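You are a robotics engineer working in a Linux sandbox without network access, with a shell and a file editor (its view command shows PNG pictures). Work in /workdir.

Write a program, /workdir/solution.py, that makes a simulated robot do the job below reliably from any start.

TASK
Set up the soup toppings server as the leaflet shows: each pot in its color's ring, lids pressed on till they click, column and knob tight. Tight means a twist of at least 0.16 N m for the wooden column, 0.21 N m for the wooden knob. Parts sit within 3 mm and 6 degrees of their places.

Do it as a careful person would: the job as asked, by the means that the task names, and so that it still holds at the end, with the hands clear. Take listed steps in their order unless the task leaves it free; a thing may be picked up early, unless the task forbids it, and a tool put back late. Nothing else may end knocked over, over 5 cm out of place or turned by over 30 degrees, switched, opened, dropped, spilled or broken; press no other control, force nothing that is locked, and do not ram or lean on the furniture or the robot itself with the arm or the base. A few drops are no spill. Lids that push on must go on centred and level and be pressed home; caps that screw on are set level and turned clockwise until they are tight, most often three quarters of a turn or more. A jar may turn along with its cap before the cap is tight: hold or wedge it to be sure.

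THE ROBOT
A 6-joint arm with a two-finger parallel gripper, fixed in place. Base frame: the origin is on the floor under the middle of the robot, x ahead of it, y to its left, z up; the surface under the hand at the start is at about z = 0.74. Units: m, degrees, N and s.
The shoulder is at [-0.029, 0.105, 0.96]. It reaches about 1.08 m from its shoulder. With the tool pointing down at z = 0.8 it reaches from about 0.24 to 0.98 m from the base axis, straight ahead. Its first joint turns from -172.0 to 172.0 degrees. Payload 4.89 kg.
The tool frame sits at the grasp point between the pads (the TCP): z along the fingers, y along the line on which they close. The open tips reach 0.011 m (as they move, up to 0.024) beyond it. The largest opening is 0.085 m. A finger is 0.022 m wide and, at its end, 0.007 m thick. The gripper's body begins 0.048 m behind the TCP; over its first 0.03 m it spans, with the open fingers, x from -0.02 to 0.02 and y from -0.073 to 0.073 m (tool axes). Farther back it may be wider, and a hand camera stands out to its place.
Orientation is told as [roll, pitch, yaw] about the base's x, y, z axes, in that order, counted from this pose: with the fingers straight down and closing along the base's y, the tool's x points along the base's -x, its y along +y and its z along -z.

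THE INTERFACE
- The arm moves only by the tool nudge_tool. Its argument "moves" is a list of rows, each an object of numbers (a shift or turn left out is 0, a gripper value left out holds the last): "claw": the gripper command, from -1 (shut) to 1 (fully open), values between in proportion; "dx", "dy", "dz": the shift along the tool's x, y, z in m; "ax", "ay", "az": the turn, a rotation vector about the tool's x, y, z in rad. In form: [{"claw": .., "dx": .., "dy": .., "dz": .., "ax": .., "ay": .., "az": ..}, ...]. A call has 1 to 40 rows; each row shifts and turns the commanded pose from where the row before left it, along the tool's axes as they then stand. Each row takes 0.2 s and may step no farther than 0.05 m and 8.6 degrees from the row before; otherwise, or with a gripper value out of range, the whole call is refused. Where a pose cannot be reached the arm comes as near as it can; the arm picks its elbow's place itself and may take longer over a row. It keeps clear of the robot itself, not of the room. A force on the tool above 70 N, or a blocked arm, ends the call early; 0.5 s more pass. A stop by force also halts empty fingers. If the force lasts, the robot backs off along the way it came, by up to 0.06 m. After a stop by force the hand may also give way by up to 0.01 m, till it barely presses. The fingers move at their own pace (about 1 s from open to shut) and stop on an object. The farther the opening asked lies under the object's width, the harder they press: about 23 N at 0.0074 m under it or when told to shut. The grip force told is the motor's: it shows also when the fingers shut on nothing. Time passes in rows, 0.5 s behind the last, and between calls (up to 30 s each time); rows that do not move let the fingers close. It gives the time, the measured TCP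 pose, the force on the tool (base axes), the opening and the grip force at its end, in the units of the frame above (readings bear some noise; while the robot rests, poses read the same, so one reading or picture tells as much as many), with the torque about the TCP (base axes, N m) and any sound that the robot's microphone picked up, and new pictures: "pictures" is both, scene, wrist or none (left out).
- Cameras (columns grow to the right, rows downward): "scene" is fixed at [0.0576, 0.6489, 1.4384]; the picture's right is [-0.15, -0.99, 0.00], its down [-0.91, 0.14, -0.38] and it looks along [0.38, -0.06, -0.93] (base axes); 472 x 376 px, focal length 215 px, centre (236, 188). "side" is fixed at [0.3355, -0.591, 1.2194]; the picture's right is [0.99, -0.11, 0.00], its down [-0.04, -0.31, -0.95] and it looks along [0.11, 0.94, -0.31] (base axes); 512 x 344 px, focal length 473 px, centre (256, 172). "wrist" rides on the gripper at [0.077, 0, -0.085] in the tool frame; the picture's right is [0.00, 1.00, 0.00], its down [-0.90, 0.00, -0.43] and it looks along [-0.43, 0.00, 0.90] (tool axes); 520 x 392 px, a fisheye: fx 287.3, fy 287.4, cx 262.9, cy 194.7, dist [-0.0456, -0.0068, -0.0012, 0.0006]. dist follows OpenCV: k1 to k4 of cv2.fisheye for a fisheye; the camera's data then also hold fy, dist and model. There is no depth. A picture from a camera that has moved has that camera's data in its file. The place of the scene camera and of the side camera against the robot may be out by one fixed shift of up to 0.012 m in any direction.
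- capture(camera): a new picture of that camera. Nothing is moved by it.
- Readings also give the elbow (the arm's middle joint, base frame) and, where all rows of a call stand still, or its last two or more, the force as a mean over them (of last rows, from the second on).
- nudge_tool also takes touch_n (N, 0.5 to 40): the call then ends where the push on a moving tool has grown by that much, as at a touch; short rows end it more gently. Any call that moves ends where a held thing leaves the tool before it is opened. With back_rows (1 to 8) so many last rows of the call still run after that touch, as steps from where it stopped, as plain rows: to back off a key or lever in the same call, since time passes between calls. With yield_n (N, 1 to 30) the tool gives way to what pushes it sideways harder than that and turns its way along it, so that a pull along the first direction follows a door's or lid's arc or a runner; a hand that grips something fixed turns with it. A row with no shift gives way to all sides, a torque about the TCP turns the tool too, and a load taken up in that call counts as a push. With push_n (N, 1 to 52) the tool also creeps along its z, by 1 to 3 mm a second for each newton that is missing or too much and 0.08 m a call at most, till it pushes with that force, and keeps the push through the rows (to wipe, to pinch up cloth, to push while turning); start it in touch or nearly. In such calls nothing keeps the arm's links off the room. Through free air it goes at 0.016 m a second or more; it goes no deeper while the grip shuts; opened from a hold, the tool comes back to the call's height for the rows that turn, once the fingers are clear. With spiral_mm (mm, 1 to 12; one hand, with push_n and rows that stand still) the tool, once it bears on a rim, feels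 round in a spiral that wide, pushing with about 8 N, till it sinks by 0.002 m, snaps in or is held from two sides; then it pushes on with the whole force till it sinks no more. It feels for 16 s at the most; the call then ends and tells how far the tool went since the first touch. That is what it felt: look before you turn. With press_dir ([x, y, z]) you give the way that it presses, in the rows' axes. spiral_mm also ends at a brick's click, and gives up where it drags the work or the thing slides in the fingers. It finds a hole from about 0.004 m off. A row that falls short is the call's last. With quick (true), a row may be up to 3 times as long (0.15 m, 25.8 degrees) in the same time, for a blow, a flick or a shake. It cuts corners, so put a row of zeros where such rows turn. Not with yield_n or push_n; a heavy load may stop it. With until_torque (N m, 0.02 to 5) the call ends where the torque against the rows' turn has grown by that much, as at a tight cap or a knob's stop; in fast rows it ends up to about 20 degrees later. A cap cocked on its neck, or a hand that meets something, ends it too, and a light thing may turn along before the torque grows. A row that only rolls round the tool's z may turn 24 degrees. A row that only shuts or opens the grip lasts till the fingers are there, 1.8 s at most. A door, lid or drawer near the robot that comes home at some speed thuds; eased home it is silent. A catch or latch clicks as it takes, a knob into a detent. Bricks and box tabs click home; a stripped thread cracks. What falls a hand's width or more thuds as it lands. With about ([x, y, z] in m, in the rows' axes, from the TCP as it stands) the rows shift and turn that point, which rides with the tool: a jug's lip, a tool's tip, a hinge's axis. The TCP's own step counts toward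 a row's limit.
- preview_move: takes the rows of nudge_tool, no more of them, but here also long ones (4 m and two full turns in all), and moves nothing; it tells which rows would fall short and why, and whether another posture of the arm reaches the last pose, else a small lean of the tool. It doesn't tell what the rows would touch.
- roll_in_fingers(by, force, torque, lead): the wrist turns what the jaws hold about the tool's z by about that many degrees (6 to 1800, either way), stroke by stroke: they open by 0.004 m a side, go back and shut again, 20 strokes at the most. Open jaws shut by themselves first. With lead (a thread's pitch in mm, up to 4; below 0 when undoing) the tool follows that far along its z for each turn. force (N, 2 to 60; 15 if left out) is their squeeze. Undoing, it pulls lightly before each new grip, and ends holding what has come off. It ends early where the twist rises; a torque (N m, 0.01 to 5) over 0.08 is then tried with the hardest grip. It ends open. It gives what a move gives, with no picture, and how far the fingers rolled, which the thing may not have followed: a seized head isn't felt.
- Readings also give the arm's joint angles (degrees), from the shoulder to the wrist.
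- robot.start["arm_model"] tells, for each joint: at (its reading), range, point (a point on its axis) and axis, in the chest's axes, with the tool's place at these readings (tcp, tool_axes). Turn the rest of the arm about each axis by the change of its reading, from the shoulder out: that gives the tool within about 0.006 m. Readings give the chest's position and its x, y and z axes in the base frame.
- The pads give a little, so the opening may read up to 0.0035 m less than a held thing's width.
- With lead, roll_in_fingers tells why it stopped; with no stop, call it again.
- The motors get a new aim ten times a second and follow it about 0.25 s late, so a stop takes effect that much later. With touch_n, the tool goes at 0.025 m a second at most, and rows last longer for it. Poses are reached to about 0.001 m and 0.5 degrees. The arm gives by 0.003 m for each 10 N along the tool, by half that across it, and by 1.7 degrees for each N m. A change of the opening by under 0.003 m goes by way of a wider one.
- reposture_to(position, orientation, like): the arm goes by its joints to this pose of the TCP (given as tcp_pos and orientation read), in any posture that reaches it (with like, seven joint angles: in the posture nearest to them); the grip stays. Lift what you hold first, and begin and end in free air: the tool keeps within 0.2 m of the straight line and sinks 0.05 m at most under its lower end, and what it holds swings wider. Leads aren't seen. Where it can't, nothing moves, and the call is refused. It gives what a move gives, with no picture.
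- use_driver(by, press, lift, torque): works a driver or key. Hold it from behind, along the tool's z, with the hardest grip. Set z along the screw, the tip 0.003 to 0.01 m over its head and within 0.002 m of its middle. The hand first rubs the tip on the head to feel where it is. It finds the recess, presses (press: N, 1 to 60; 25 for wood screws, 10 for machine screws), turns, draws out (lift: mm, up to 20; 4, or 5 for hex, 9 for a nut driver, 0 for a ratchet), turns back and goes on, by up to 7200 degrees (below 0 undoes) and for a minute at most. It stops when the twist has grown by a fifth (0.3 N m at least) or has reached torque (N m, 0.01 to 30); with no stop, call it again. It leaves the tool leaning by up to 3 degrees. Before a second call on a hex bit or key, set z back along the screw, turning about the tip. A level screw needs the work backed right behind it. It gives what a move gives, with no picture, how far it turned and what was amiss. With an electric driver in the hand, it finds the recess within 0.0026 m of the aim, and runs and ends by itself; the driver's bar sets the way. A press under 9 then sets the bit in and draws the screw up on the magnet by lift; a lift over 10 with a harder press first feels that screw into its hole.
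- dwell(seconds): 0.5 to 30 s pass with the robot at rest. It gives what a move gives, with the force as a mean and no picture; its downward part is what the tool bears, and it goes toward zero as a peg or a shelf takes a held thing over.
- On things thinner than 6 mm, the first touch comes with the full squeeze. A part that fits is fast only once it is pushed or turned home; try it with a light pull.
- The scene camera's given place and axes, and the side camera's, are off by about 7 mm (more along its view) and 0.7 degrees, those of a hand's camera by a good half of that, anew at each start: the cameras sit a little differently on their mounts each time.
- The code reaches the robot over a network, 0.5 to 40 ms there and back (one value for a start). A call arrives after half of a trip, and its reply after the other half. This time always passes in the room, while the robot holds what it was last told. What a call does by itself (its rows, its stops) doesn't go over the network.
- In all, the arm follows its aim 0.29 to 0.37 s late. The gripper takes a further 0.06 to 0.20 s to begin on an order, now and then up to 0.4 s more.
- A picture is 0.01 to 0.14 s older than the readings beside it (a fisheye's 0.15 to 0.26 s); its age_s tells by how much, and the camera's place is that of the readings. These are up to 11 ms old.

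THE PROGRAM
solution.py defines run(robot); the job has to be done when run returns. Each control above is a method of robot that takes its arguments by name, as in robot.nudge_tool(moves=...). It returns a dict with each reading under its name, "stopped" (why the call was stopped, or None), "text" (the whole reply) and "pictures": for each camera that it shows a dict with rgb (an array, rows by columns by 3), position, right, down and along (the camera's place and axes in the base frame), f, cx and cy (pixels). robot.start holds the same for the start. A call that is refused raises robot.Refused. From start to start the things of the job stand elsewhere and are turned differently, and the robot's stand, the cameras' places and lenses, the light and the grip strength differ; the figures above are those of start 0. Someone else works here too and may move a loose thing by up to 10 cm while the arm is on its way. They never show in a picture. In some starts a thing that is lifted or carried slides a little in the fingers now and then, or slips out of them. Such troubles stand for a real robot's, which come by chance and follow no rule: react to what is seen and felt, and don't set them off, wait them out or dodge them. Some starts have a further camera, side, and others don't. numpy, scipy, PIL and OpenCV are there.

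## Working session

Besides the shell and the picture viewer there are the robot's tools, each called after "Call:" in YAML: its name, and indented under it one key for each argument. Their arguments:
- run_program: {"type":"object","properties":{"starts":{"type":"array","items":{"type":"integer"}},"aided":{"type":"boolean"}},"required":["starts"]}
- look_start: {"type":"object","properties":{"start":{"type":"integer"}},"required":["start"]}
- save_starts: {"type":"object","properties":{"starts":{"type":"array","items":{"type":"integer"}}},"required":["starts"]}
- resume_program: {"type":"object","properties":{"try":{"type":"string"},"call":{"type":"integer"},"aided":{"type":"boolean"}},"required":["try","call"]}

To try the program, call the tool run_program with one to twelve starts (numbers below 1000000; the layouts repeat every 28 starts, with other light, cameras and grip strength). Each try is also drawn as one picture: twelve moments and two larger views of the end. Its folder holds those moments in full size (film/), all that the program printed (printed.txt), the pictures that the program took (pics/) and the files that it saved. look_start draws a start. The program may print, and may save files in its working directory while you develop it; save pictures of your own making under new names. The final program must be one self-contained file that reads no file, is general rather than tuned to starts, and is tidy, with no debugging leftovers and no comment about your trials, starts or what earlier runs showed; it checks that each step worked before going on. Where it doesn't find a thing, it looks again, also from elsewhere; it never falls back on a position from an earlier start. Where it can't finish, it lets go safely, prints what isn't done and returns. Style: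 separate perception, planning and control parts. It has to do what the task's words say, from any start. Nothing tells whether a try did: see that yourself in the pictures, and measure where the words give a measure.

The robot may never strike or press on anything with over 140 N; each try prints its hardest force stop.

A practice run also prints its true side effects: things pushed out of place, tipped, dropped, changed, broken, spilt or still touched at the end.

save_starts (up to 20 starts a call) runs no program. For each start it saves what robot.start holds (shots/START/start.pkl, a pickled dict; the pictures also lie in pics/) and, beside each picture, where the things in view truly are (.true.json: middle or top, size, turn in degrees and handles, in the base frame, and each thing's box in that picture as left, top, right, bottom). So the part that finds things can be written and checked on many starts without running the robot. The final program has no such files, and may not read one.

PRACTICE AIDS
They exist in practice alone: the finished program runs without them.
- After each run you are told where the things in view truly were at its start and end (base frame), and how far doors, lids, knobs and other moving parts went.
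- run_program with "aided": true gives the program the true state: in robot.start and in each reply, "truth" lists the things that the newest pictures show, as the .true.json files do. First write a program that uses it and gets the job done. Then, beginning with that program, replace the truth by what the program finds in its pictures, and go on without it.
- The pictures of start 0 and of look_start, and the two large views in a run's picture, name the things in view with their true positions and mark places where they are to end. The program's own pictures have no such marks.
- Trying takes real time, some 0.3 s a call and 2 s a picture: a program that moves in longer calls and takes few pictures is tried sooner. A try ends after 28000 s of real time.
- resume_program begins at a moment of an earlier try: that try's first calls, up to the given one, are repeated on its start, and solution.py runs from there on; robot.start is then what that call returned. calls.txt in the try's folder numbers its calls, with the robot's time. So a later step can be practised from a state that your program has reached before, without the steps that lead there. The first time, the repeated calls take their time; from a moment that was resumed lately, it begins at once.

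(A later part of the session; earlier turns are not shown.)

```bash
cd /workdir && cat src/d_camera.py src/g_kinematics.py
```

```text
# ======================================================================================
# Perception: cameras and edge fitting
# ======================================================================================

class View:
    """One picture with its camera. For the hand camera, mount corrects the camera's given pose."""

    def __init__(self, picture, tool=None, opening=None, mount=None):
        self.rgb = np.asarray(picture["rgb"])
        self.image = cv2.GaussianBlur(self.rgb.astype(np.float32), (0, 0), 0.6)
        axes = np.array([picture["right"], picture["down"], picture["along"]], float).T
        self.given = frame(picture["position"], Rotation.from_matrix(axes).as_matrix())
        self.mount = np.eye(4) if mount is None else mount
        self.focal = np.array([picture["f"], picture.get("fy", picture["f"])], float)
        self.centre = np.array([picture["cx"], picture["cy"]], float)
        self.dist = picture["dist"] if picture.get("model") == "fisheye" else None
        self.tool, self.opening = tool, opening

    def free(self):
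        """The pixels that show the room, not the gripper or the lens's rim."""
        rows, cols = self.rgb.shape[:2]
        pixels = np.mgrid[:rows:4, :cols:4][::-1].transpose(1, 2, 0) + 1.5
        free = self.in_picture(pixels, 2) & ~self.behind_gripper(self.eye + self.rays(pixels))
        free = cv2.erode(free.astype(np.float32), np.ones((3, 3)))
        return cv2.resize(free, (cols, rows), interpolation=cv2.INTER_NEAREST)

    def masked(self, solids):
        """This view without the pixels that the solids cover."""
        view = copy.copy(self)
        view.free = self.free.copy()
        for shape, pose in solids:
            pixels = self.project(apply(pose, shape.hull))
            if self.in_picture(pixels).any():
                cv2.fillConvexPoly(view.free, cv2.convexHull(pixels.astype(np.int32)), 0)
        return view

    def from_tool(self):
        """This view with the tool's frame in place of the base frame."""
        view = copy.copy(self)
        view.given, view.tool = inverse(self.tool) @ self.given, np.eye(4)
        return view

    @property
    def pose(self):
        return self.given @ self.mount

    @property
    def eye(self):
        return place_of(self.pose)

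    def _bend(self, theta):
        square = theta * theta
        k = self.dist
        return 1 + square * (k[0] + square * (k[1] + square * (k[2] + square * k[3])))

    def project(self, points):
        q = apply(inverse(self.pose), points)
        if self.dist is None:
            scale = 1 / np.maximum(q[..., 2], 1e-3)
        else:
            r = np.maximum(np.hypot(q[..., 0], q[..., 1]), 1e-9)
            theta = np.minimum(np.arctan2(r, q[..., 2]), 1.6)
            scale = theta * self._bend(theta) / r
        return self.centre + self.focal * q[..., :2] * scale[..., None]

    def rays(self, pixels):
        xy = (np.asarray(pixels, float) - self.centre) / self.focal
        if self.dist is None:
            depth = np.ones(xy.shape[:-1])
        else:
            bent = np.maximum(np.linalg.norm(xy, axis=-1), 1e-9)
            theta = bent
            for _ in range(8):
                theta = bent / self._bend(theta)
            depth = bent / np.tan(theta)
        return unit(np.concatenate([xy, depth[..., None]], axis=-1)) @ self.pose[:3, :3].T

    def on_level(self, pixels, z):
        """Where the pixels' rays meet the level plane at height z."""
        rays = self.rays(pixels)
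        return self.eye + rays * ((z - self.eye[2]) / np.minimum(rays[..., 2:], -1e-3))

    def in_picture(self, pixels, margin=4):
        rows, cols = self.rgb.shape[:2]
        inside = ((pixels >= margin) & (pixels <= (cols - 1 - margin, rows - 1 - margin))).all(axis=-1)
        if self.dist is not None:
            inside &= np.linalg.norm(pixels - self.centre, axis=-1) < 0.98 * self.focal[0] - margin
        return inside

    def behind_gripper(self, points):
        """Which points the gripper hides."""
        hidden = np.zeros(points.shape[:-1], bool)
        if self.tool is None:
            return hidden
        to_tool = inverse(self.tool)
        eye = apply(to_tool, self.eye)
        spans = apply(to_tool, points) - eye
        spans = np.where(np.abs(spans) < 1e-9, 1e-9, spans)
        for low, high in gripper_boxes(self.opening):
            a, b = (low - eye) / spans, (high - eye) / spans
            enter, leave = np.minimum(a, b).max(axis=-1), np.maximum(a, b).min(axis=-1)
            hidden |= (enter < leave) & (enter < 1) & (leave > 0)
        return hidden

    def shows(self, points, margin=4):
        return self.in_picture(self.project(points), margin) & ~self.behind_gripper(points)

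    def sample(self, pixels, image=None):
        """The picture's values at any array of pixel positions."""
        image = self.image if image is None else image
        flat = pixels.reshape(-1, 2).astype(np.float32)
        grid = np.zeros((len(flat) // 1024 + 1, 1024, 2), np.float32)
        grid.reshape(-1, 2)[:len(flat)] = flat
        values = cv2.remap(image, grid, None, cv2.INTER_LINEAR, borderMode=cv2.BORDER_REPLICATE)
        return values.reshape((-1,) + image.shape[2:])[:len(flat)].reshape(pixels.shape[:-1] + image.shape[2:])


def visible_edges(body, pose, view, others=(), spacing=0.002):
    """The edge points of a body (shapes with their poses in it) that the view shows, with tangents."""
    solids = solids_of(body, pose)
    points, tangents, outward = [], [], []
    for shape, where in solids:
        if shape.rims or shape.sides:
            p, t, n = shape.edges(apply(inverse(where), view.eye), spacing)
            points.append(apply(where, p))
            tangents.append(t @ where[:3, :3].T)
            outward.append(n @ where[:3, :3].T)
    points, tangents, outward = map(np.concatenate, (points, tangents, outward))
    keep = view.shows(points)
    lifted = points + 0.0005 * outward
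    for shape, where in solids + list(others):
        back = inverse(where)
        keep[keep] = ~shape.hides(apply(back, lifted[keep]), apply(back, view.eye))
    return points[keep], tangents[keep]


class EdgeProbe:
    """The colour edges that cross the normals of a body's projected outline in one view."""

    STEP = 0.5

    def __init__(self, view, points, tangents, reach, contrast):
        self.view, self.points = view, points
        pixels = view.project(points)
        along = unit(view.project(points + 1e-4 * tangents) - pixels)
        normals = along[:, ::-1] * (1, -1)
        # Pixels that an edge moves along its normal for each metre that its point moves.
        self.gain = np.stack([np.sum((view.project(points + 1e-4 * axis) - pixels) * normals, axis=1)
                              for axis in np.eye(3)], axis=1) / 1e-4
        self.steps = np.arange(-reach, reach + self.STEP / 2, self.STEP)
        wide = np.arange(-reach - 1, reach + 1 + self.STEP / 2, self.STEP)
        line = pixels[:, None] + wide[None, :, None] * normals[:, None]
        left, middle, right = (view.sample(line + side * along[:, None]) for side in (-1.2, 0, 1.2))
        mean = (left + middle + right) / 3
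        light = np.sqrt(np.clip(mean[:, 1:-1].mean(axis=2), 30, None) / 120)
        across = np.linalg.norm(mean[:, 2:] - mean[:, :-2], axis=2) / light
        askew = np.linalg.norm(right - left, axis=2)[:, 1:-1] / 2.4 / light
        a, b, c = across[:, :-2], across[:, 1:-1], across[:, 2:]
        peak = (b >= a) & (b > c)
        self.offsets = self.steps + self.STEP * np.where(peak, (a - c) / np.minimum(a - 2 * b + c, -1e-6) / 2, 0)
        clear = np.maximum(b - 1.5 * askew[:, 1:-1], 0)
        self.strength = np.where(peak, clear ** 2 / (clear ** 2 + contrast ** 2), 0)
        self.strength *= np.sqrt(b / np.maximum(b.max(axis=1, keepdims=True), 1e-6)) * 0.5 + 0.5

    def pull(self, offsets, blur):
        """Toward which offset each point is drawn from its present one, and how firmly."""
        weights = self.strength * np.exp(-0.5 * ((self.offsets - offsets[:, None]) / blur) ** 2)
        total = weights.sum(axis=1)
        return (weights * self.offsets).sum(axis=1) / (total + 1e-9), total / (total + 0.25)

    def support(self, offsets, blur):
        """The mean edge strength for each row of candidate offsets."""
        kernel = np.exp(-0.5 * ((self.offsets[:, None] - self.steps[None, :, None]) / blur) ** 2)
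        table = (kernel * self.strength[:, None]).max(axis=2)
        index = np.round((offsets - self.steps[0]) / self.STEP).astype(int)
        inside = (index >= 0) & (index < len(self.steps))
        return (table[np.arange(len(table)), np.clip(index, 0, len(self.steps) - 1)] * inside).sum(axis=-1)


def nudged(pose, change):
    """The pose shifted by change[:3] and turned about its origin by the rotation vector change[3:]."""
    return frame(place_of(pose) + change[:3], Rotation.from_rotvec(change[3:]).as_matrix() @ pose[:3, :3])


def edge_probes(body, pose, views, reach, others=(), contrast=10.0, spacing=0.002):
    probes = []
    for view in views:
        points, tangents = visible_edges(body, pose, view, others, spacing)
        if len(points) > 3:
            probes.append(EdgeProbe(view, points, tangents, reach, contrast))
    return probes


def edge_score(body, pose, views, **options):
    """The share of the body's outline that lies on edges of the pictures."""
    probes = edge_probes(body, pose, views, 3, **options)
    total = sum(len(p.points) for p in probes)
    return sum(p.support(np.zeros(len(p.points)), 0.9) for p in probes) / max(total, 30)


def fit_edges(body, pose, views, spread, blurs=(2.5, 1.5, 1.0, 0.7), mount_spread=None, prior=None, **options):
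    """Moves the body onto the pictures' edges; returns its pose.

    spread is how far the pose may be from the prior: x, y, z in metres, then the turns about them
    in degrees. With mount_spread (metres, degrees) the views' camera mount is fitted too.
    """
    sigma = np.r_[spread[:3], np.radians(spread[3:])]
    if mount_spread is not None:
        sigma = np.r_[sigma, [mount_spread[0]] * 3, [np.radians(mount_spread[1])] * 3]
    stiffness = 1 / np.maximum(sigma, 1e-7) ** 2
    prior = pose if prior is None else prior
    for blur in blurs:
        probes = edge_probes(body, pose, views, np.ceil(2.5 * blur + 1), **options)
        if not probes:
            break
        jacobians = []
        for p in probes:
            columns = [p.gain, np.cross(p.points - place_of(pose), p.gain)]
            if mount_spread is not None:
                axes = p.view.given[:3, :3]
                columns += [-p.gain @ axes, -np.cross(p.points - p.view.eye, p.gain) @ axes]
            jacobians.append(np.hstack(columns))
        away = np.r_[place_of(pose) - place_of(prior), Rotation.from_matrix(pose[:3, :3] @ prior[:3, :3].T).as_rotvec()]
        if mount_spread is not None:
            mount = views[0].mount
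            away = np.r_[away, place_of(mount), Rotation.from_matrix(mount[:3, :3]).as_rotvec()]
        change = np.zeros(len(sigma))
        for _ in range(10):
            normal, right = np.diag(stiffness), -stiffness * away
            for p, jacobian in zip(probes, jacobians):
                target, weight = p.pull(jacobian @ change, blur)
                weighted = jacobian.T * weight / (2.0 + blur ** 2)
                normal, right = normal + weighted @ jacobian, right + weighted @ target
            change = np.linalg.solve(normal, right)
        pose = nudged(pose, change[:6])
        if mount_spread is not None:
            mount = nudged(views[0].mount, change[6:])
            for view in views:
                view.mount = mount
    return pose


def slide_search(body, pose, views, span, step=0.001, axes=np.eye(3)[:2], blur=1.2, **options):
    """The body's pose after the best shift along the given axes, each by up to span."""
    nearest = min(np.linalg.norm(view.eye - place_of(pose)) / view.focal[0] for view in views)
    probes = edge_probes(body, pose, views, np.ceil(1.5 * span / nearest + 2), **options)
    ticks = np.arange(-span, span + step / 2, step)
    shifts = np.array(list(itertools.product(ticks, repeat=len(axes)))) @ axes
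    if not probes:
        return pose
    score = sum(p.support(shifts @ p.gain.T, blur) for p in probes)
    return moved(pose, shifts[np.argmax(score)])



# ======================================================================================
# Planning: reach
# ======================================================================================

POINTING_DOWN = frame(axes=np.diag([-1.0, 1.0, -1.0]))


def tool_pose(position, yaw, pitch=0.0, roll=0.0):
    """A tool pose that points down, then leans about its own y (pitch) and x (roll).

    With pitch 0 the hand camera stands behind the TCP and looks along the yaw.
    """
    return frame(position) @ turn("z", yaw) @ POINTING_DOWN @ turn("y", pitch) @ turn("x", roll)


class Kinematics:
    """The arm's build, taken from the robot's own model. The methods take one pose or an array of them."""

    def __init__(self, start):
        model = start["arm_model"]
        chest = frame(start["chest position"], np.array(start["chest axes"]).T)
        points, axes = apply(chest, model["point"]), np.array(model["axis"]) @ chest[:3, :3].T
        across = axes[1]
        self.origin = np.r_[points[0, :2], points[1, 2]]
        self.length = sum(np.linalg.norm(np.cross(points[b] - points[a], across)) for a, b in ((1, 3), (3, 4)))
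        self.offset = (points[5] - self.origin) @ across
        self.side = (points[5] - points[4]) @ across
        self.link = abs((points[6] - points[5]) @ axes[5])
        self.hand = (apply(chest, model["tcp"]) - points[5]) @ axes[6]
        self.roll_limit = min(np.abs(model["range"][6])) - 8

    def wrist(self, poses):
        """The wrist's three joints, from the hand back to the forearm."""
        z = poses[..., :3, 2]
        centre = poses[..., :3, 3] - self.hand * z
        x, y, _ = np.moveaxis(centre - self.origin, -1, 0)
        pan = np.arctan2(y, x) - np.arcsin(self.offset / np.maximum(np.hypot(x, y), abs(self.offset)))
        across = np.stack([-np.sin(pan), np.cos(pan), 0 * pan], axis=-1)
        middle = centre - self.link * unit(np.cross(z, across))
        return centre, middle, middle - self.side * across

    def roll(self, poses):
        """The last joint's angle."""
        centre, middle, _ = self.wrist(poses)
        x, y = (np.sum(poses[..., :3, i] * (centre - middle), axis=-1) for i in (0, 1))
        return np.degrees(np.arctan2(y, -x))

    def spare(self, poses):
        """How far the arm is from being stretched out or folded."""
        span = np.sqrt(np.sum((self.wrist(poses)[2] - self.origin) ** 2, axis=-1) - (self.offset - self.side) ** 2)
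        return np.minimum(self.length - span, span - 0.2)

    def reaches(self, poses, spare=0.012):
        return (self.spare(poses) >= spare) & (np.abs(self.roll(poses)) <= self.roll_limit)

    def drawn_in(self, pose, by=0.0):
        """The pose drawn toward the robot by so much, and farther till it is within reach; the roll stays."""
        inward = unit((self.origin - place_of(pose)) * (1, 1, 0))
        poses = (moved(pose, (by + extra) * inward) for extra in np.arange(0, 0.3, 0.01))
        near = next((p for p in poses if self.spare(p) >= 0.012), pose)
        return near @ turn("z", wrap(self.roll(pose) - self.roll(near)))

    def line(self, a, b, step, twist):
        """The poses from a to b in even steps, with the wrist rolling the way that its joint allows."""
        span, rolls = place_of(b) - place_of(a), (self.roll(a), self.roll(b))
        lean = Rotation.from_matrix(swing(a[:3, 2], b[:3, 2])).as_rotvec()
        count = int(np.ceil(max(np.linalg.norm(span) / step, 1)))
        count = max(count, int(np.hypot(rolls[1] - rolls[0], np.degrees(np.linalg.norm(lean))) / twist))
        while True:
            shares = np.linspace(0, 1, count + 1)[:, None]
            poses = np.tile(a, (count + 1, 1, 1))
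            poses[:, :3, 3] += shares * span
            poses[:, :3, :3] = Rotation.from_rotvec(shares * lean).as_matrix() @ a[:3, :3]
            missing = np.radians(np.linspace(*rolls, count + 1) - self.roll(poses))
            poses[:, :3, :3] = poses[:, :3, :3] @ Rotation.from_rotvec(missing[:, None] * UP).as_matrix()
            turns = Rotation.from_matrix(poses[:, :3, :3])
            if np.degrees((turns[:-1].inv() * turns[1:]).magnitude().max()) <= twist:
                return poses
            count += 1
```

```bash
cd /workdir && cat src/e_find.py
```

```text
# ======================================================================================
# Perception: finding and measuring the things
# ======================================================================================

def ramp(values, low, high):
    return np.clip((values - low) / (high - low), 0, 1)


def to_hsv(rgb):
    """Hue in degrees, saturation and value from 0 to 1."""
    flat = np.asarray(rgb, np.float32).reshape(-1, 1, 3) / 255
    return np.moveaxis(cv2.cvtColor(flat, cv2.COLOR_RGB2HSV).reshape(np.shape(rgb)), -1, 0)


def chroma(rgb):
    """The colour without its brightness."""
    levels = np.log(rgb + 8)
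    return levels - levels.mean(axis=-1, keepdims=True)


def paleness(rgb):
    _, saturation, value = to_hsv(rgb)
    return ramp(saturation, 0.36, 0.22) * ramp(value, 0.15, 0.3)


def tint(rgb, colour):
    """How much each pixel has the colour's hue."""
    hue, saturation, _ = to_hsv(rgb)
    width = {"yellow": 10, "orange": 9, "red": 12}.get(colour, 30)
    return np.exp(-0.5 * (wrap(hue - HUES[colour]) / width) ** 2) * ramp(saturation, 0.12, 0.4)


def wood_colour(view):
    rgb = view.image[::5, ::5][view.free[::5, ::5] > 0]
    hue, saturation, value = to_hsv(rgb)
    wood = (hue > 10) & (hue < 45) & (saturation > 0.3) & (saturation < 0.75) & (value > 0.2)
    return np.median(rgb[wood] if wood.sum() > 20 else rgb, axis=0)


def relative_levels(view):
    """The logarithm of each pixel's colour over that of the table's wood."""
    return np.log((view.image + 8) / (wood_colour(view) + 8)).astype(np.float32)


def vividness(view):
    hue, _, value = to_hsv(view.image)
    white = paleness(view.image) * ramp(value, 0.45, 0.65) * ramp(np.abs(wrap(hue - HUES["purple"])), 60, 90)
    apart = np.linalg.norm(chroma(view.image) - chroma(wood_colour(view)), axis=2)
    return ramp(apart, 0.12, 0.35) * (1 - white)


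def whiteness(view):
    return relative_levels(view)[..., 2]


def darkness(view):
    """How much darker each pixel is than the wood round it."""
    grey = np.array([0.3, 0.59, 0.11])
    around = np.minimum(cv2.medianBlur((view.rgb @ grey).astype(np.uint8), 51), 1.15 * wood_colour(view) @ grey)
    return ramp(np.log((around + 8) / (view.image @ grey + 8)), 0.05, 0.6)


def dark_wood(view):
    """How much each pixel is both darker and redder than the wood round it; a shadow is only darker."""
    red, green, _ = cv2.split(cv2.GaussianBlur(view.image, (0, 0), 1.0) + 4)
    ratio = np.clip(300 * np.log(red / green), 0, 255).astype(np.uint8)
    return np.sqrt(darkness(view) * ramp((ratio.astype(float) - cv2.medianBlur(ratio, 51)) / 300, 0.01, 0.11))


@functools.lru_cache(maxsize=32)
def woodiness(view):
    apart = np.linalg.norm(chroma(view.image) - chroma(wood_colour(view)), axis=2)
    return ramp(relative_levels(view).mean(axis=2), -0.9, -0.6) * ramp(apart, 0.4, 0.25)


class Plan:
    """A square grid on the table, onto which pictures are laid as if seen from above."""

    COARSE = 8

    def __init__(self, centre, half, cell=0.0025):
        self.cell = cell
        count = int(np.ceil(2 * half / cell / self.COARSE))
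        ticks = (np.arange(count) - (count - 1) / 2) * cell * self.COARSE
        self.coarse = np.stack(np.meshgrid(centre[0] + ticks, centre[1] + ticks), axis=-1)
        self.xy = self.fine(self.coarse)

    def fine(self, values):
        return cv2.resize(values.astype(np.float32), None, fx=self.COARSE, fy=self.COARSE)

    def lay(self, view, image, z):
        """The image's values on the level z, and how well the view shows each cell."""
        points = np.dstack([self.coarse, np.full(self.coarse.shape[:2], z)])
        pixels = self.fine(view.project(points))
        steepness = self.fine(unit(points - view.eye)[..., 2] ** 4)
        return (cv2.remap(image.astype(np.float32), pixels, None, cv2.INTER_LINEAR),
                cv2.remap(view.free, pixels, None, cv2.INTER_NEAREST) * steepness)

    def offsets(self, radius):
        """The places (x, y, 0) of a kernel's cells."""
        size = int(radius / self.cell) + 2
        y, x = np.mgrid[-size:size + 1, -size:size + 1] * self.cell
        return np.dstack([x, y, 0 * x])

    @staticmethod
    def _filter(values, kernel):
        return cv2.filter2D(values.astype(np.float32), -1, kernel.astype(np.float32), borderType=cv2.BORDER_CONSTANT)

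    def mosaic(self, views, images, z):
        """The images laid on the level z: their weighted sum and the sum of the weights."""
        laid = [self.lay(view, image, z) for view, image in zip(views, images)]
        return sum(values * weight for values, weight in laid), sum(weight for _, weight in laid)

    def mean(self, mosaic, kernel):
        """The mosaic's mean over the kernel's area round every cell."""
        return self._filter(mosaic[0], kernel) / (self._filter(mosaic[1], kernel) + 0.03 * kernel.sum())

    def band(self, inner, outer):
        radius = np.linalg.norm(self.offsets(outer), axis=2)
        return (radius >= inner) & (radius <= outer)

    def circle_votes(self, views, images, z, size):
        """How much of a circle round each cell runs along edges of the pictures."""
        straight = diagonal = weight = 0
        for view, image in zip(views, images):
            values, w = self.lay(view, image, z)
            gx, gy = cv2.Sobel(values, -1, 1, 0, scale=1 / 8), cv2.Sobel(values, -1, 0, 1, scale=1 / 8)
            xx, yy, xy = (np.einsum("ijk,ijk->ij", a, b) for a, b in ((gx, gx), (gy, gy), (gx, gy)))
            scale = w / (xx + yy + 0.06 ** 2)
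            straight, diagonal, weight = straight + (xx - yy) * scale, diagonal + 2 * xy * scale, weight + w
        x, y, _ = np.moveaxis(self.offsets(size + self.cell), 2, 0)
        radius, angle = np.hypot(x, y), np.arctan2(y, x)
        kernel = np.exp(-0.5 * ((radius - size) / (0.6 * self.cell)) ** 2)
        kernel /= kernel.sum()
        votes = self._filter(straight, kernel * np.cos(2 * angle)) + self._filter(diagonal, kernel * np.sin(2 * angle))
        return votes / (self._filter(weight, kernel) + 0.15)

    def peaks(self, score, apart, least, count):
        """The cells with the highest scores, best first."""
        left, found = score.copy(), []
        while len(found) < count and left.max() > least:
            found.append(np.unravel_index(np.argmax(left), left.shape))
            left[np.linalg.norm(self.xy - self.xy[found[-1]], axis=-1) < apart] = -np.inf
        return found


RING_TOPS = np.array([apply(place, circle(0.0277, 0.008)) for place in RING_PLACES])


def ring_tints(pose, view):
    """How much of each ring has its own colour in the picture."""
    points = apply(pose, RING_TOPS)
    rgb, seen = view.sample(view.project(points)), view.shows(points)
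    return np.array([np.mean(tint(rgb[i], colour) * seen[i]) for i, colour in enumerate(HUES)])


def find_server(view, table):
    """The server's rough pose from one picture, with a score; (None, 0) where it does not show."""
    plan = Plan(view.on_level(view.centre, table), 0.8, 0.004)
    pale = plan.mosaic([view], [paleness(view.image)], table + SLAB_HEIGHT)
    contrast = plan.mean(pale, plan.band(0, 0.11)) - plan.mean(pale, plan.band(0.122, 0.145))
    best = None, 0.0
    for cell in plan.peaks(contrast, 0.08, 0.15, 5):
        pose = shift(*plan.xy[cell], table + SLAB_HEIGHT)
        for step, yaws in ((0.0, range(0, 360, 6)), (0.006, (-6, 0, 6)), (0.003, (-3, 0, 3)), (0.0015, (-1, 0, 1))):
            shifts = set(itertools.product((-step, 0, step), (-step, 0, step), (0,)))
            pose = max((moved(pose, s) @ turn("z", yaw) for s in sorted(shifts) for yaw in yaws),
                       key=lambda p: ring_tints(p, view).sum())
        score = float(np.sort(ring_tints(pose, view))[:4].mean())
        if score > best[1]:
            best = pose, score
    return best


def showing(views, server):
    """The views that show most of the server."""
    return [view for view in views if view.shows(apply(server, circle(SLAB.radius))).mean() > 0.6]


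def fit_server(server, views, others):
    """The server's pose fitted to the views from a rough one."""
    server = slide_search(SERVER, server, views, 0.016, step=0.002, blur=2.5, spacing=0.004, others=others)
    return fit_edges(SERVER, server, views, (0.01, 0.01, 0, 0, 0, 3), (4, 2.5, 1.5, 1), spacing=0.004, others=others)


def calibrate(server, views):
    """The server's pose and the hand camera's mount, fitted to views from several sides."""
    server = fit_edges(SERVER, server, views, (0.01, 0.01, 0.005, 0, 0, 3), blurs=(6, 4), spacing=0.004)
    server = fit_edges(SERVER, server, views, (0.01, 0.01, 0.01, 0, 0, 3), blurs=(4, 2.5, 1.5, 1, 0.7),
                       mount_spread=(0.004, 0.5), spacing=0.003)
    return server, views[0].mount


def server_is_at(server, view, others):
    """Whether a close view shows the server at this pose."""
    pose = fit_edges(SERVER, server, [view], (0.003, 0.003, 0, 0, 0, 2), (4, 2, 1), spacing=0.003, others=others)
    match = edge_score(SERVER, pose, [view], spacing=0.003, others=others)
    print("SERVER", np.round(place_of(inverse(server) @ pose) * 1000, 1), round(wrap(yaw_of(pose) - yaw_of(server)), 2), round(match, 2))
    return match > 0.25 and np.linalg.norm(apply(pose, RING_TOPS) - apply(server, RING_TOPS), axis=2).max() < 0.002


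def find_leaflet(views, server, facing):
    """The pose of the leaflet that stands somewhere behind the server."""
    images = [(paleness(view.image) * ramp(whiteness(view), 0.3, 0.6)).astype(np.float32) for view in views]

    def score(poses, inset):
        half = LEAFLET_WIDTH / 2
        lower = [(np.array([0, y, 0]), LEAFLET_SLOPE) for y in np.linspace(-0.9 * half, 0.9 * half, 8)]
        sides = [(s * LEAFLET_SLOPE + (0, side * half, 0), np.array([0, -side, 0]))
                 for s in (0.02, 0.05, 0.08) for side in (-1, 1)]
        points = np.array([[p + inset * inward, p - inset * inward] for p, inward in lower + sides])
        points = np.einsum("nij,pkj->npki", poses[:, :3, :3], points) + poses[:, None, None, :3, 3]
        total = count = 0
        for view, image in zip(views, images):
            pixels = view.project(points)
            values, seen = view.sample(pixels, image), view.sample(pixels, view.free).min(axis=2)
            seen *= view.in_picture(pixels).all(axis=2)
            total, count = total + (values[..., 0] - values[..., 1]) * seen, count + seen
        return (total / (count + 0.3)).mean(axis=1)

    pose = shift(*server[:2, 3], server[2, 3] - SLAB_HEIGHT) @ turn("z", facing) @ shift(0.28)
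    for step, counts, twist, turns in ((0.02, (9, 11), 5.0, 6), (0.007, (3, 3), 1.5, 3), (0.002, (4, 4), 0.4, 4)):
        grid = itertools.product(*(range(-n, n + 1) for n in counts + (turns,)))
        twists = {k: turn("z", k * twist) for k in range(-turns, turns + 1)}
        poses = np.array([pose @ shift(i * step, j * step) @ twists[k] for i, j, k in grid])
        pose = poses[np.argmax(score(poses, step + 0.002))]
    return pose


@dataclasses.dataclass
class Look:
    """How a kind of part stands out from the table."""
    feature: object
    bands: list               # height, the band that has the feature, and the bands that have not
    rim: tuple = ()           # radius and height of a clear circle
    may_lean: bool = False    # it may rest with one side on a board's edge
    contrast: float = 10.0    # the colour step that makes an edge
    match: float = 0.33       # the least share of its outline that must lie on edges


LOOKS = {
    "pot": Look(vividness, [(0.015, (0, 0.022), (0.035, 0.05)), (0.045, (0, 0.024), (0.03, 0.045))],
                (0.025, 0.0475), may_lean=True),
    "lid": Look(whiteness, [(0.011, (0.019, 0.027), (0, 0.013), (0.034, 0.042))],
                (0.029, 0.011), may_lean=True, match=0.38),
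    "dish": Look(whiteness, [(0.02, (0, 0.045), (0.056, 0.07))], (0.05, 0.022), may_lean=True),
    "column": Look(dark_wood, [(h, (0, 0.01), (0.018, 0.032)) for h in (0.015, 0.04, 0.065, 0.09)]),
    "spoon": Look(darkness, [(h, (0, 0.007), (0.012, 0.022)) for h in (0.01, 0.022)], match=0.3),
    "knob": Look(dark_wood, [(0.01, (0, 0.009), (0.018, 0.03)), (0.03, (0, 0.013), (0.02, 0.032))],
                 (0.014, 0.036), contrast=5.0, match=0.36),
}


def free_cells(kind, views, plan, scene, without):
    """Where on the table a part of this kind may be, given the known things."""
    size = SHAPES[kind].radius
    wood = plan.mosaic(views, [woodiness(view) for view in views], scene.table)
    free = plan.mean(wood, plan.band(size + 0.004, size + 0.05)) > 0.3
    free &= scene.leaflet_distance(np.dstack([plan.xy, np.full(free.shape, scene.table)])) > 0.01
    for shape, pose in scene.solids(without):
        free &= np.linalg.norm(plan.xy - apply(pose, shape.height / 2 * UP)[:2], axis=2) > shape.radius + 0.006
    return free


def spot_standing(kind, views, plan, table, allowed, count):
    """Rough poses where the pictures suggest a standing part of this kind, best first."""
    look = LOOKS[kind]
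    features = [look.feature(view) for view in views]
    contrasts = []
    for height, *bands in look.bands:
        mosaic = plan.mosaic(views, features, table + BOARD / 2 + height)
        inside, *outside = (plan.mean(mosaic, plan.band(*band)) for band in bands)
        contrasts.append(np.clip(inside - np.max(outside, axis=0), 0, 1))
    score = (np.mean(contrasts, axis=0) + np.min(contrasts, axis=0)) / 2
    if look.rim:
        levels = [relative_levels(view) for view in views]
        radius, height = look.rim
        votes = np.max([plan.circle_votes(views, levels, table + foot + height, radius) for foot in (0, BOARD)], axis=0)
        score = np.sqrt(cv2.dilate(score, np.ones((3, 3))) * np.maximum(votes, 0))
    return [shift(*plan.xy[cell], table + BOARD / 2) for cell in plan.peaks(score * allowed, 0.03, 0.1, count)]


def spot_lying(kind, views, plan, table, allowed, count):
    """The same for a part that lies on its side."""
    shape = SHAPES[kind]
    level = table + BOARD / 2 + shape.radius
    mosaic = plan.mosaic(views, [LOOKS[kind].feature(view) for view in views], level)
    offsets = plan.offsets(np.hypot(shape.height / 2, shape.radius) + 0.015)
    stances = [turn("z", yaw) @ turn("y", 90) @ shift(z=-shape.height / 2) for yaw in range(0, 360, 20)]
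    contrasts = []
    for stance in stances:
        gap = shape.distance(apply(inverse(stance), offsets))
        contrasts.append(plan.mean(mosaic, gap < 0.001) - plan.mean(mosaic, (gap > 0.004) & (gap < 0.014)))
    score, best = np.max(contrasts, axis=0), np.argmax(contrasts, axis=0)
    return [shift(*plan.xy[cell], level) @ stances[best[cell]] for cell in plan.peaks(score * allowed, 0.03, 0.2, count)]


def best_views(part, views, count=5):
    """The nearest of the views that show the part."""
    shown = [view for view in views if view.shows(part.middle, 12)]
    return sorted(shown, key=lambda view: np.linalg.norm(view.eye - part.middle))[:count]


def neighbours(part, solids, reach=0.13):
    return [(shape, pose) for shape, pose in solids if flat_distance(place_of(pose), part.middle) < reach + shape.radius]


def fit_options(part, others):
    return dict(others=neighbours(part, others), contrast=LOOKS[part.kind].contrast,
                spacing=0.002 if part.shape.radius > 0.02 else 0.0012)


def blurs_for(part, views, reach=0.004):
    """Blurs, in pixels, for a fit that starts up to reach away."""
    widest = max(reach * view.focal[0] / np.linalg.norm(view.eye - part.middle) for view in views)
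    return np.geomspace(np.clip(widest, 3.0, 9.0), 0.8, 5 if widest > 5 else 4)


def measure_standing(part, views, others, level_enough):
    options, blurs = fit_options(part, others), blurs_for(part, views)
    top = shift(z=part.shape.height)
    upright = frame(place_of(part.pose @ top), swing(part.pose[:3, 2], UP) @ part.pose[:3, :3]) @ inverse(top)
    levels = [fit_edges(part.body, moved(upright, dz * UP), views, (0.004, 0.004, 0.004, 0, 0, 0), blurs, **options)
              for dz in (-BOARD / 2, BOARD / 2)]
    level, match = max(((p, edge_score(part.body, p, views, **options)) for p in levels), key=lambda item: item[1])
    best = level, match
    if LOOKS[part.kind].may_lean and 0.15 < match < level_enough:
        leaning = [level @ top @ turn("z", a) @ turn("x", 14) @ turn("z", -a) @ inverse(top) for a in range(0, 360, 45)]
        leaning = [fit_edges(part.body, p, views, (0.008, 0.008, 0.005, 8, 8, 0), blurs[:2], **options) for p in leaning]
        for start in sorted(leaning, key=lambda p: -edge_score(part.body, p, views, **options))[:2] + [part.pose]:
            pose = fit_edges(part.body, start, views, (0.008, 0.008, 0.005, 10, 10, 0), blurs[1:], **options)
            score = edge_score(part.body, pose, views, **options)
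            if 5 < tilt_of(pose) < 30 and score > max(best[1], match + 0.02):
                best = pose, score
    return best


def measure_lying(part, views, others):
    options, blurs = fit_options(part, others), blurs_for(part, views)
    middle = shift(z=part.shape.height / 2)
    fits = []
    for yaw in (0, -25, 25, 180, 155, 205):
        start = part.pose @ middle @ turn("x", yaw) @ inverse(middle)
        start = slide_search(part.body, start, views, 0.008, step=0.002, blur=2.0, **options)
        pose = fit_edges(part.body, start, views, (0.008, 0.008, 0.005, 10, 10, 15), blurs, **options)
        fits.append((frame(place_of(pose), (turn("z", bearing(pose[:3, 2])) @ turn("y", tilt_of(pose)))[:3, :3]),
                     edge_score(part.body, pose, views, **options)))
    return max(fits, key=lambda item: item[1])


def measure(part, views, others, level_enough=1.0):
    """The part fitted to the views from its present pose; no lean is tried if it matches that well when level."""
    if part.lying:
        pose, match = measure_lying(part, views, others)
    else:
        pose, match = measure_standing(part, views, others, level_enough)
    return dataclasses.replace(part, pose=pose, match=match, views=views)


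def pot_side(pose, view, heights, others):
    """The colours of a pot's wall every two degrees round it, and how squarely the view shows them."""
    points = apply(pose, np.array([circle(0.0252, height, 180) for height in heights]))
    facing = np.sum(unit(view.eye - points) * (circle(1.0, 0, 180) @ pose[:3, :3].T), axis=2)
    weight = ramp(facing, 0.15, 0.8) * view.shows(points)
    for shape, where in others:
        back = inverse(where)
        weight[weight > 0] *= ~shape.hides(apply(back, points[weight > 0]), apply(back, view.eye))
    return view.sample(view.project(points)), weight.min(axis=0) / np.linalg.norm(view.eye - place_of(pose))


def pot_tints(part, others):
    """How well the pot's wall matches each colour."""
    total, count = np.zeros(len(HUES)), 1e-6
    for view in part.views:
        rgb, weight = pot_side(part.pose, view, (0.008, 0.011, 0.039, 0.042), neighbours(part, others))
        total += [np.sum(tint(rgb, colour).mean(axis=0) * weight) for colour in HUES]
        count += weight.sum()
    return dict(zip(HUES, total / count))


def read_label(part, views, others):
    """The pot's pose turned so that the label lies on its -y, and whether the views settle that."""
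    total, weight = np.zeros(180), np.zeros(180)
    for view in views:
        rgb, w = pot_side(part.pose, view, (0.020, 0.023, 0.026, 0.029, 0.038, 0.041), neighbours(part, others))
        band, wall = chroma(rgb[:4].mean(axis=0)), chroma(rgb[4:].mean(axis=0))
        paper = ramp(np.linalg.norm(band - wall, axis=1) / np.maximum(np.linalg.norm(wall, axis=1), 0.3), 0.25, 0.7)
        total, weight = total + paper * w ** 2, weight + w ** 2
    yaws = np.arange(0, 360, 0.5)
    label = ramp(np.abs(wrap(np.arange(0, 360, 2) - yaws[:, None] + 90)), LABEL_ARC / 2 + 3, LABEL_ARC / 2 - 3)
    misfit = np.sum(weight * (label - total / np.maximum(weight, 1e-9)) ** 2, axis=1)
    yaw = np.degrees(np.angle(np.sum(np.exp(1j * np.radians(yaws) - (misfit - misfit.min()) / 0.5))))
    margin = misfit[np.abs(wrap(yaws - yaw)) > 9].min() - misfit.min()
    return part.pose @ turn("z", yaw), float(margin)


def is_credible(part, scene, without=None):
    """Whether the part, as measured, matches the pictures, rests on the table or a board, and overlaps nothing."""
    axis = apply(part.pose, np.linspace(0.1, 0.9, 4)[:, None] * part.shape.height * UP)
    gap = min(shape.distance(apply(inverse(pose), axis)).min() for shape, pose in scene.solids(without))
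    return (part.match >= LOOKS[part.kind].match and -0.007 < part.lowest - scene.table < BOARD + 0.007
            and gap > 0.5 * part.shape.outline[1, 0])


def detect(kind, views, plan, scene, count, without=None, fallen=False):
    """Up to count parts of this kind where no known thing is, best first; if fallen, they may lie on their side."""
    look, others = LOOKS[kind], scene.solids(without)
    allowed, found = free_cells(kind, views, plan, scene, without), []
    masked = [view.masked(others) for view in views]
    for spot in (spot_standing, spot_lying)[:1 + fallen]:
        if len(found) >= count:
            break
        for pose in spot(kind, masked, plan, scene.table, allowed, count + 6):
            part = Part(kind, pose, in_holder=kind == "spoon" and spot is spot_standing)
            shown = best_views(part, views)
            if len(shown) < 2:
                continue
            part = measure(part, shown, others, look.match + 0.08)
            if is_credible(part, scene, without):
                part.pose = moved(part.pose, max(scene.table - part.lowest, 0) * UP)
                found = sorted(found + [part], key=lambda p: -p.match)
                found = [p for i, p in enumerate(found)
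                         if all(flat_distance(p.middle, q.middle) > p.shape.radius + 0.01 for q in found[:i])]
            if len(found) >= count and found[count - 1].match > look.match + 0.05:
                break
    return found[:count]


def name_colours(scene):
    """Gives each loose pot one of the colours that are left, so that they match best as a whole."""
    pots = scene.loose("pot")
    taken = [pot.colour for pot in scene.all_of("pot") if pot.placed]
    left = [colour for colour in HUES if colour not in taken]
    tints = [pot_tints(pot, scene.solids(pot)) for pot in pots]
    costs = np.array([[-np.log(tint_of[colour] + 0.01) for colour in left] for tint_of in tints]).reshape(len(pots), len(left))
    for row, column in zip(*linear_sum_assignment(costs)):
        pots[row].colour = left[column]


def has_colour(pot, colour, others):
    tints = pot_tints(pot, others)
    return tints[colour] > 0.3 * max(tints.values())


def read_bowl(part, views):
    """The spoon's pose turned so that its bowl spreads along its x."""
    ring = circle(1.0, count=20)
    outline, tangents = ring @ BOWL_AXES + BOWL_HEIGHT * UP, unit(np.cross(UP, ring) @ BOWL_AXES)

    def support(pose):
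        points, total = apply(pose, outline), 0.0
        for view in views:
            if view.shows(points).all():
                probe = EdgeProbe(view, points, tangents @ pose[:3, :3].T, 4, 10.0)
                total += probe.support(np.zeros(len(points)), 1.5)
        return total

    poses = [part.pose @ turn("z", yaw) for yaw in range(0, 180, 3)]
    scores = np.array([support(pose) for pose in poses])
    return poses[np.argmax(sum(np.roll(scores, k) for k in range(-3, 4)))]


def match_of(part, views, others):
    return edge_score(part.body, part.pose, views, **fit_options(part, others))


def examine(part, views, scene):
    """The part as close views show it, at or near its known place; None if the last view does not show it there."""
    others = scene.solids(part)
    options = fit_options(part, others)
    pose = slide_search(part.body, part.pose, views, 0.012, step=0.0015, blur=2.0, **options)
    earlier = part.views[:3] if flat_distance(place_of(pose), place_of(part.pose)) < 0.004 else []
    seen = measure(dataclasses.replace(part, pose=pose), views + earlier, others)
    for level in (scene.table, scene.table + BOARD):
        if tilt_of(seen.pose) < 1 and abs(seen.lowest - level) < 0.003:
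            rested = moved(seen.pose, (level - seen.lowest) * UP)
            seen.pose = fit_edges(part.body, rested, views, (0.002, 0.002, 0, 0, 0, 0), (2.0, 1.2, 0.8), **options)
    seen.match = match_of(seen, views[-1:], others)
    seen.pose = moved(seen.pose, max(scene.table - seen.lowest, 0) * UP)
    return seen if seen.match > 0.85 * LOOKS[part.kind].match else None


def measure_hold(part, hold, view):
    """The held part's pose in the tool frame, allowing for a slide in the fingers, and how well it matches."""
    views, options = [view.from_tool()], fit_options(part, [])
    pinch = shift(z=fingertip_reach(view.opening) - 0.008)

    def fit(start, blurs):
        pose = fit_edges(part.body, start, views, (0.003, 0.0006, 0.003, 1.5, 5, 0), blurs, **options)
        return pose, edge_score(part.body, pose, views, **options)

    best = fit(hold, (4, 2.5, 1.5, 1.0, 0.8))
    least = best[1] + 0.04
    for pivot in (0, -10, 10, -20, 20):
        start = pinch @ turn("y", pivot) @ inverse(pinch) @ hold
        start = slide_search(part.body, start, views, 0.012, axes=np.eye(3)[::2], blur=2.5, **options)
        pose, match = fit(start, (3, 1.8, 1.0, 0.8))
        if match > max(least, best[1]):
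            best = pose, match
    return best


def measure_seated(part, seat, views, others):
    """The part's pose as the views show it at its seat, and how well it matches."""
    seated = dataclasses.replace(part, pose=seat)
    pose = fit_edges(part.body, seat, views, (0.002, 0.002, 0.0015, 2, 2, 0), blurs_for(seated, views, 0.003),
                     **fit_options(seated, others))
    return pose, match_of(dataclasses.replace(part, pose=pose), views, others)
```

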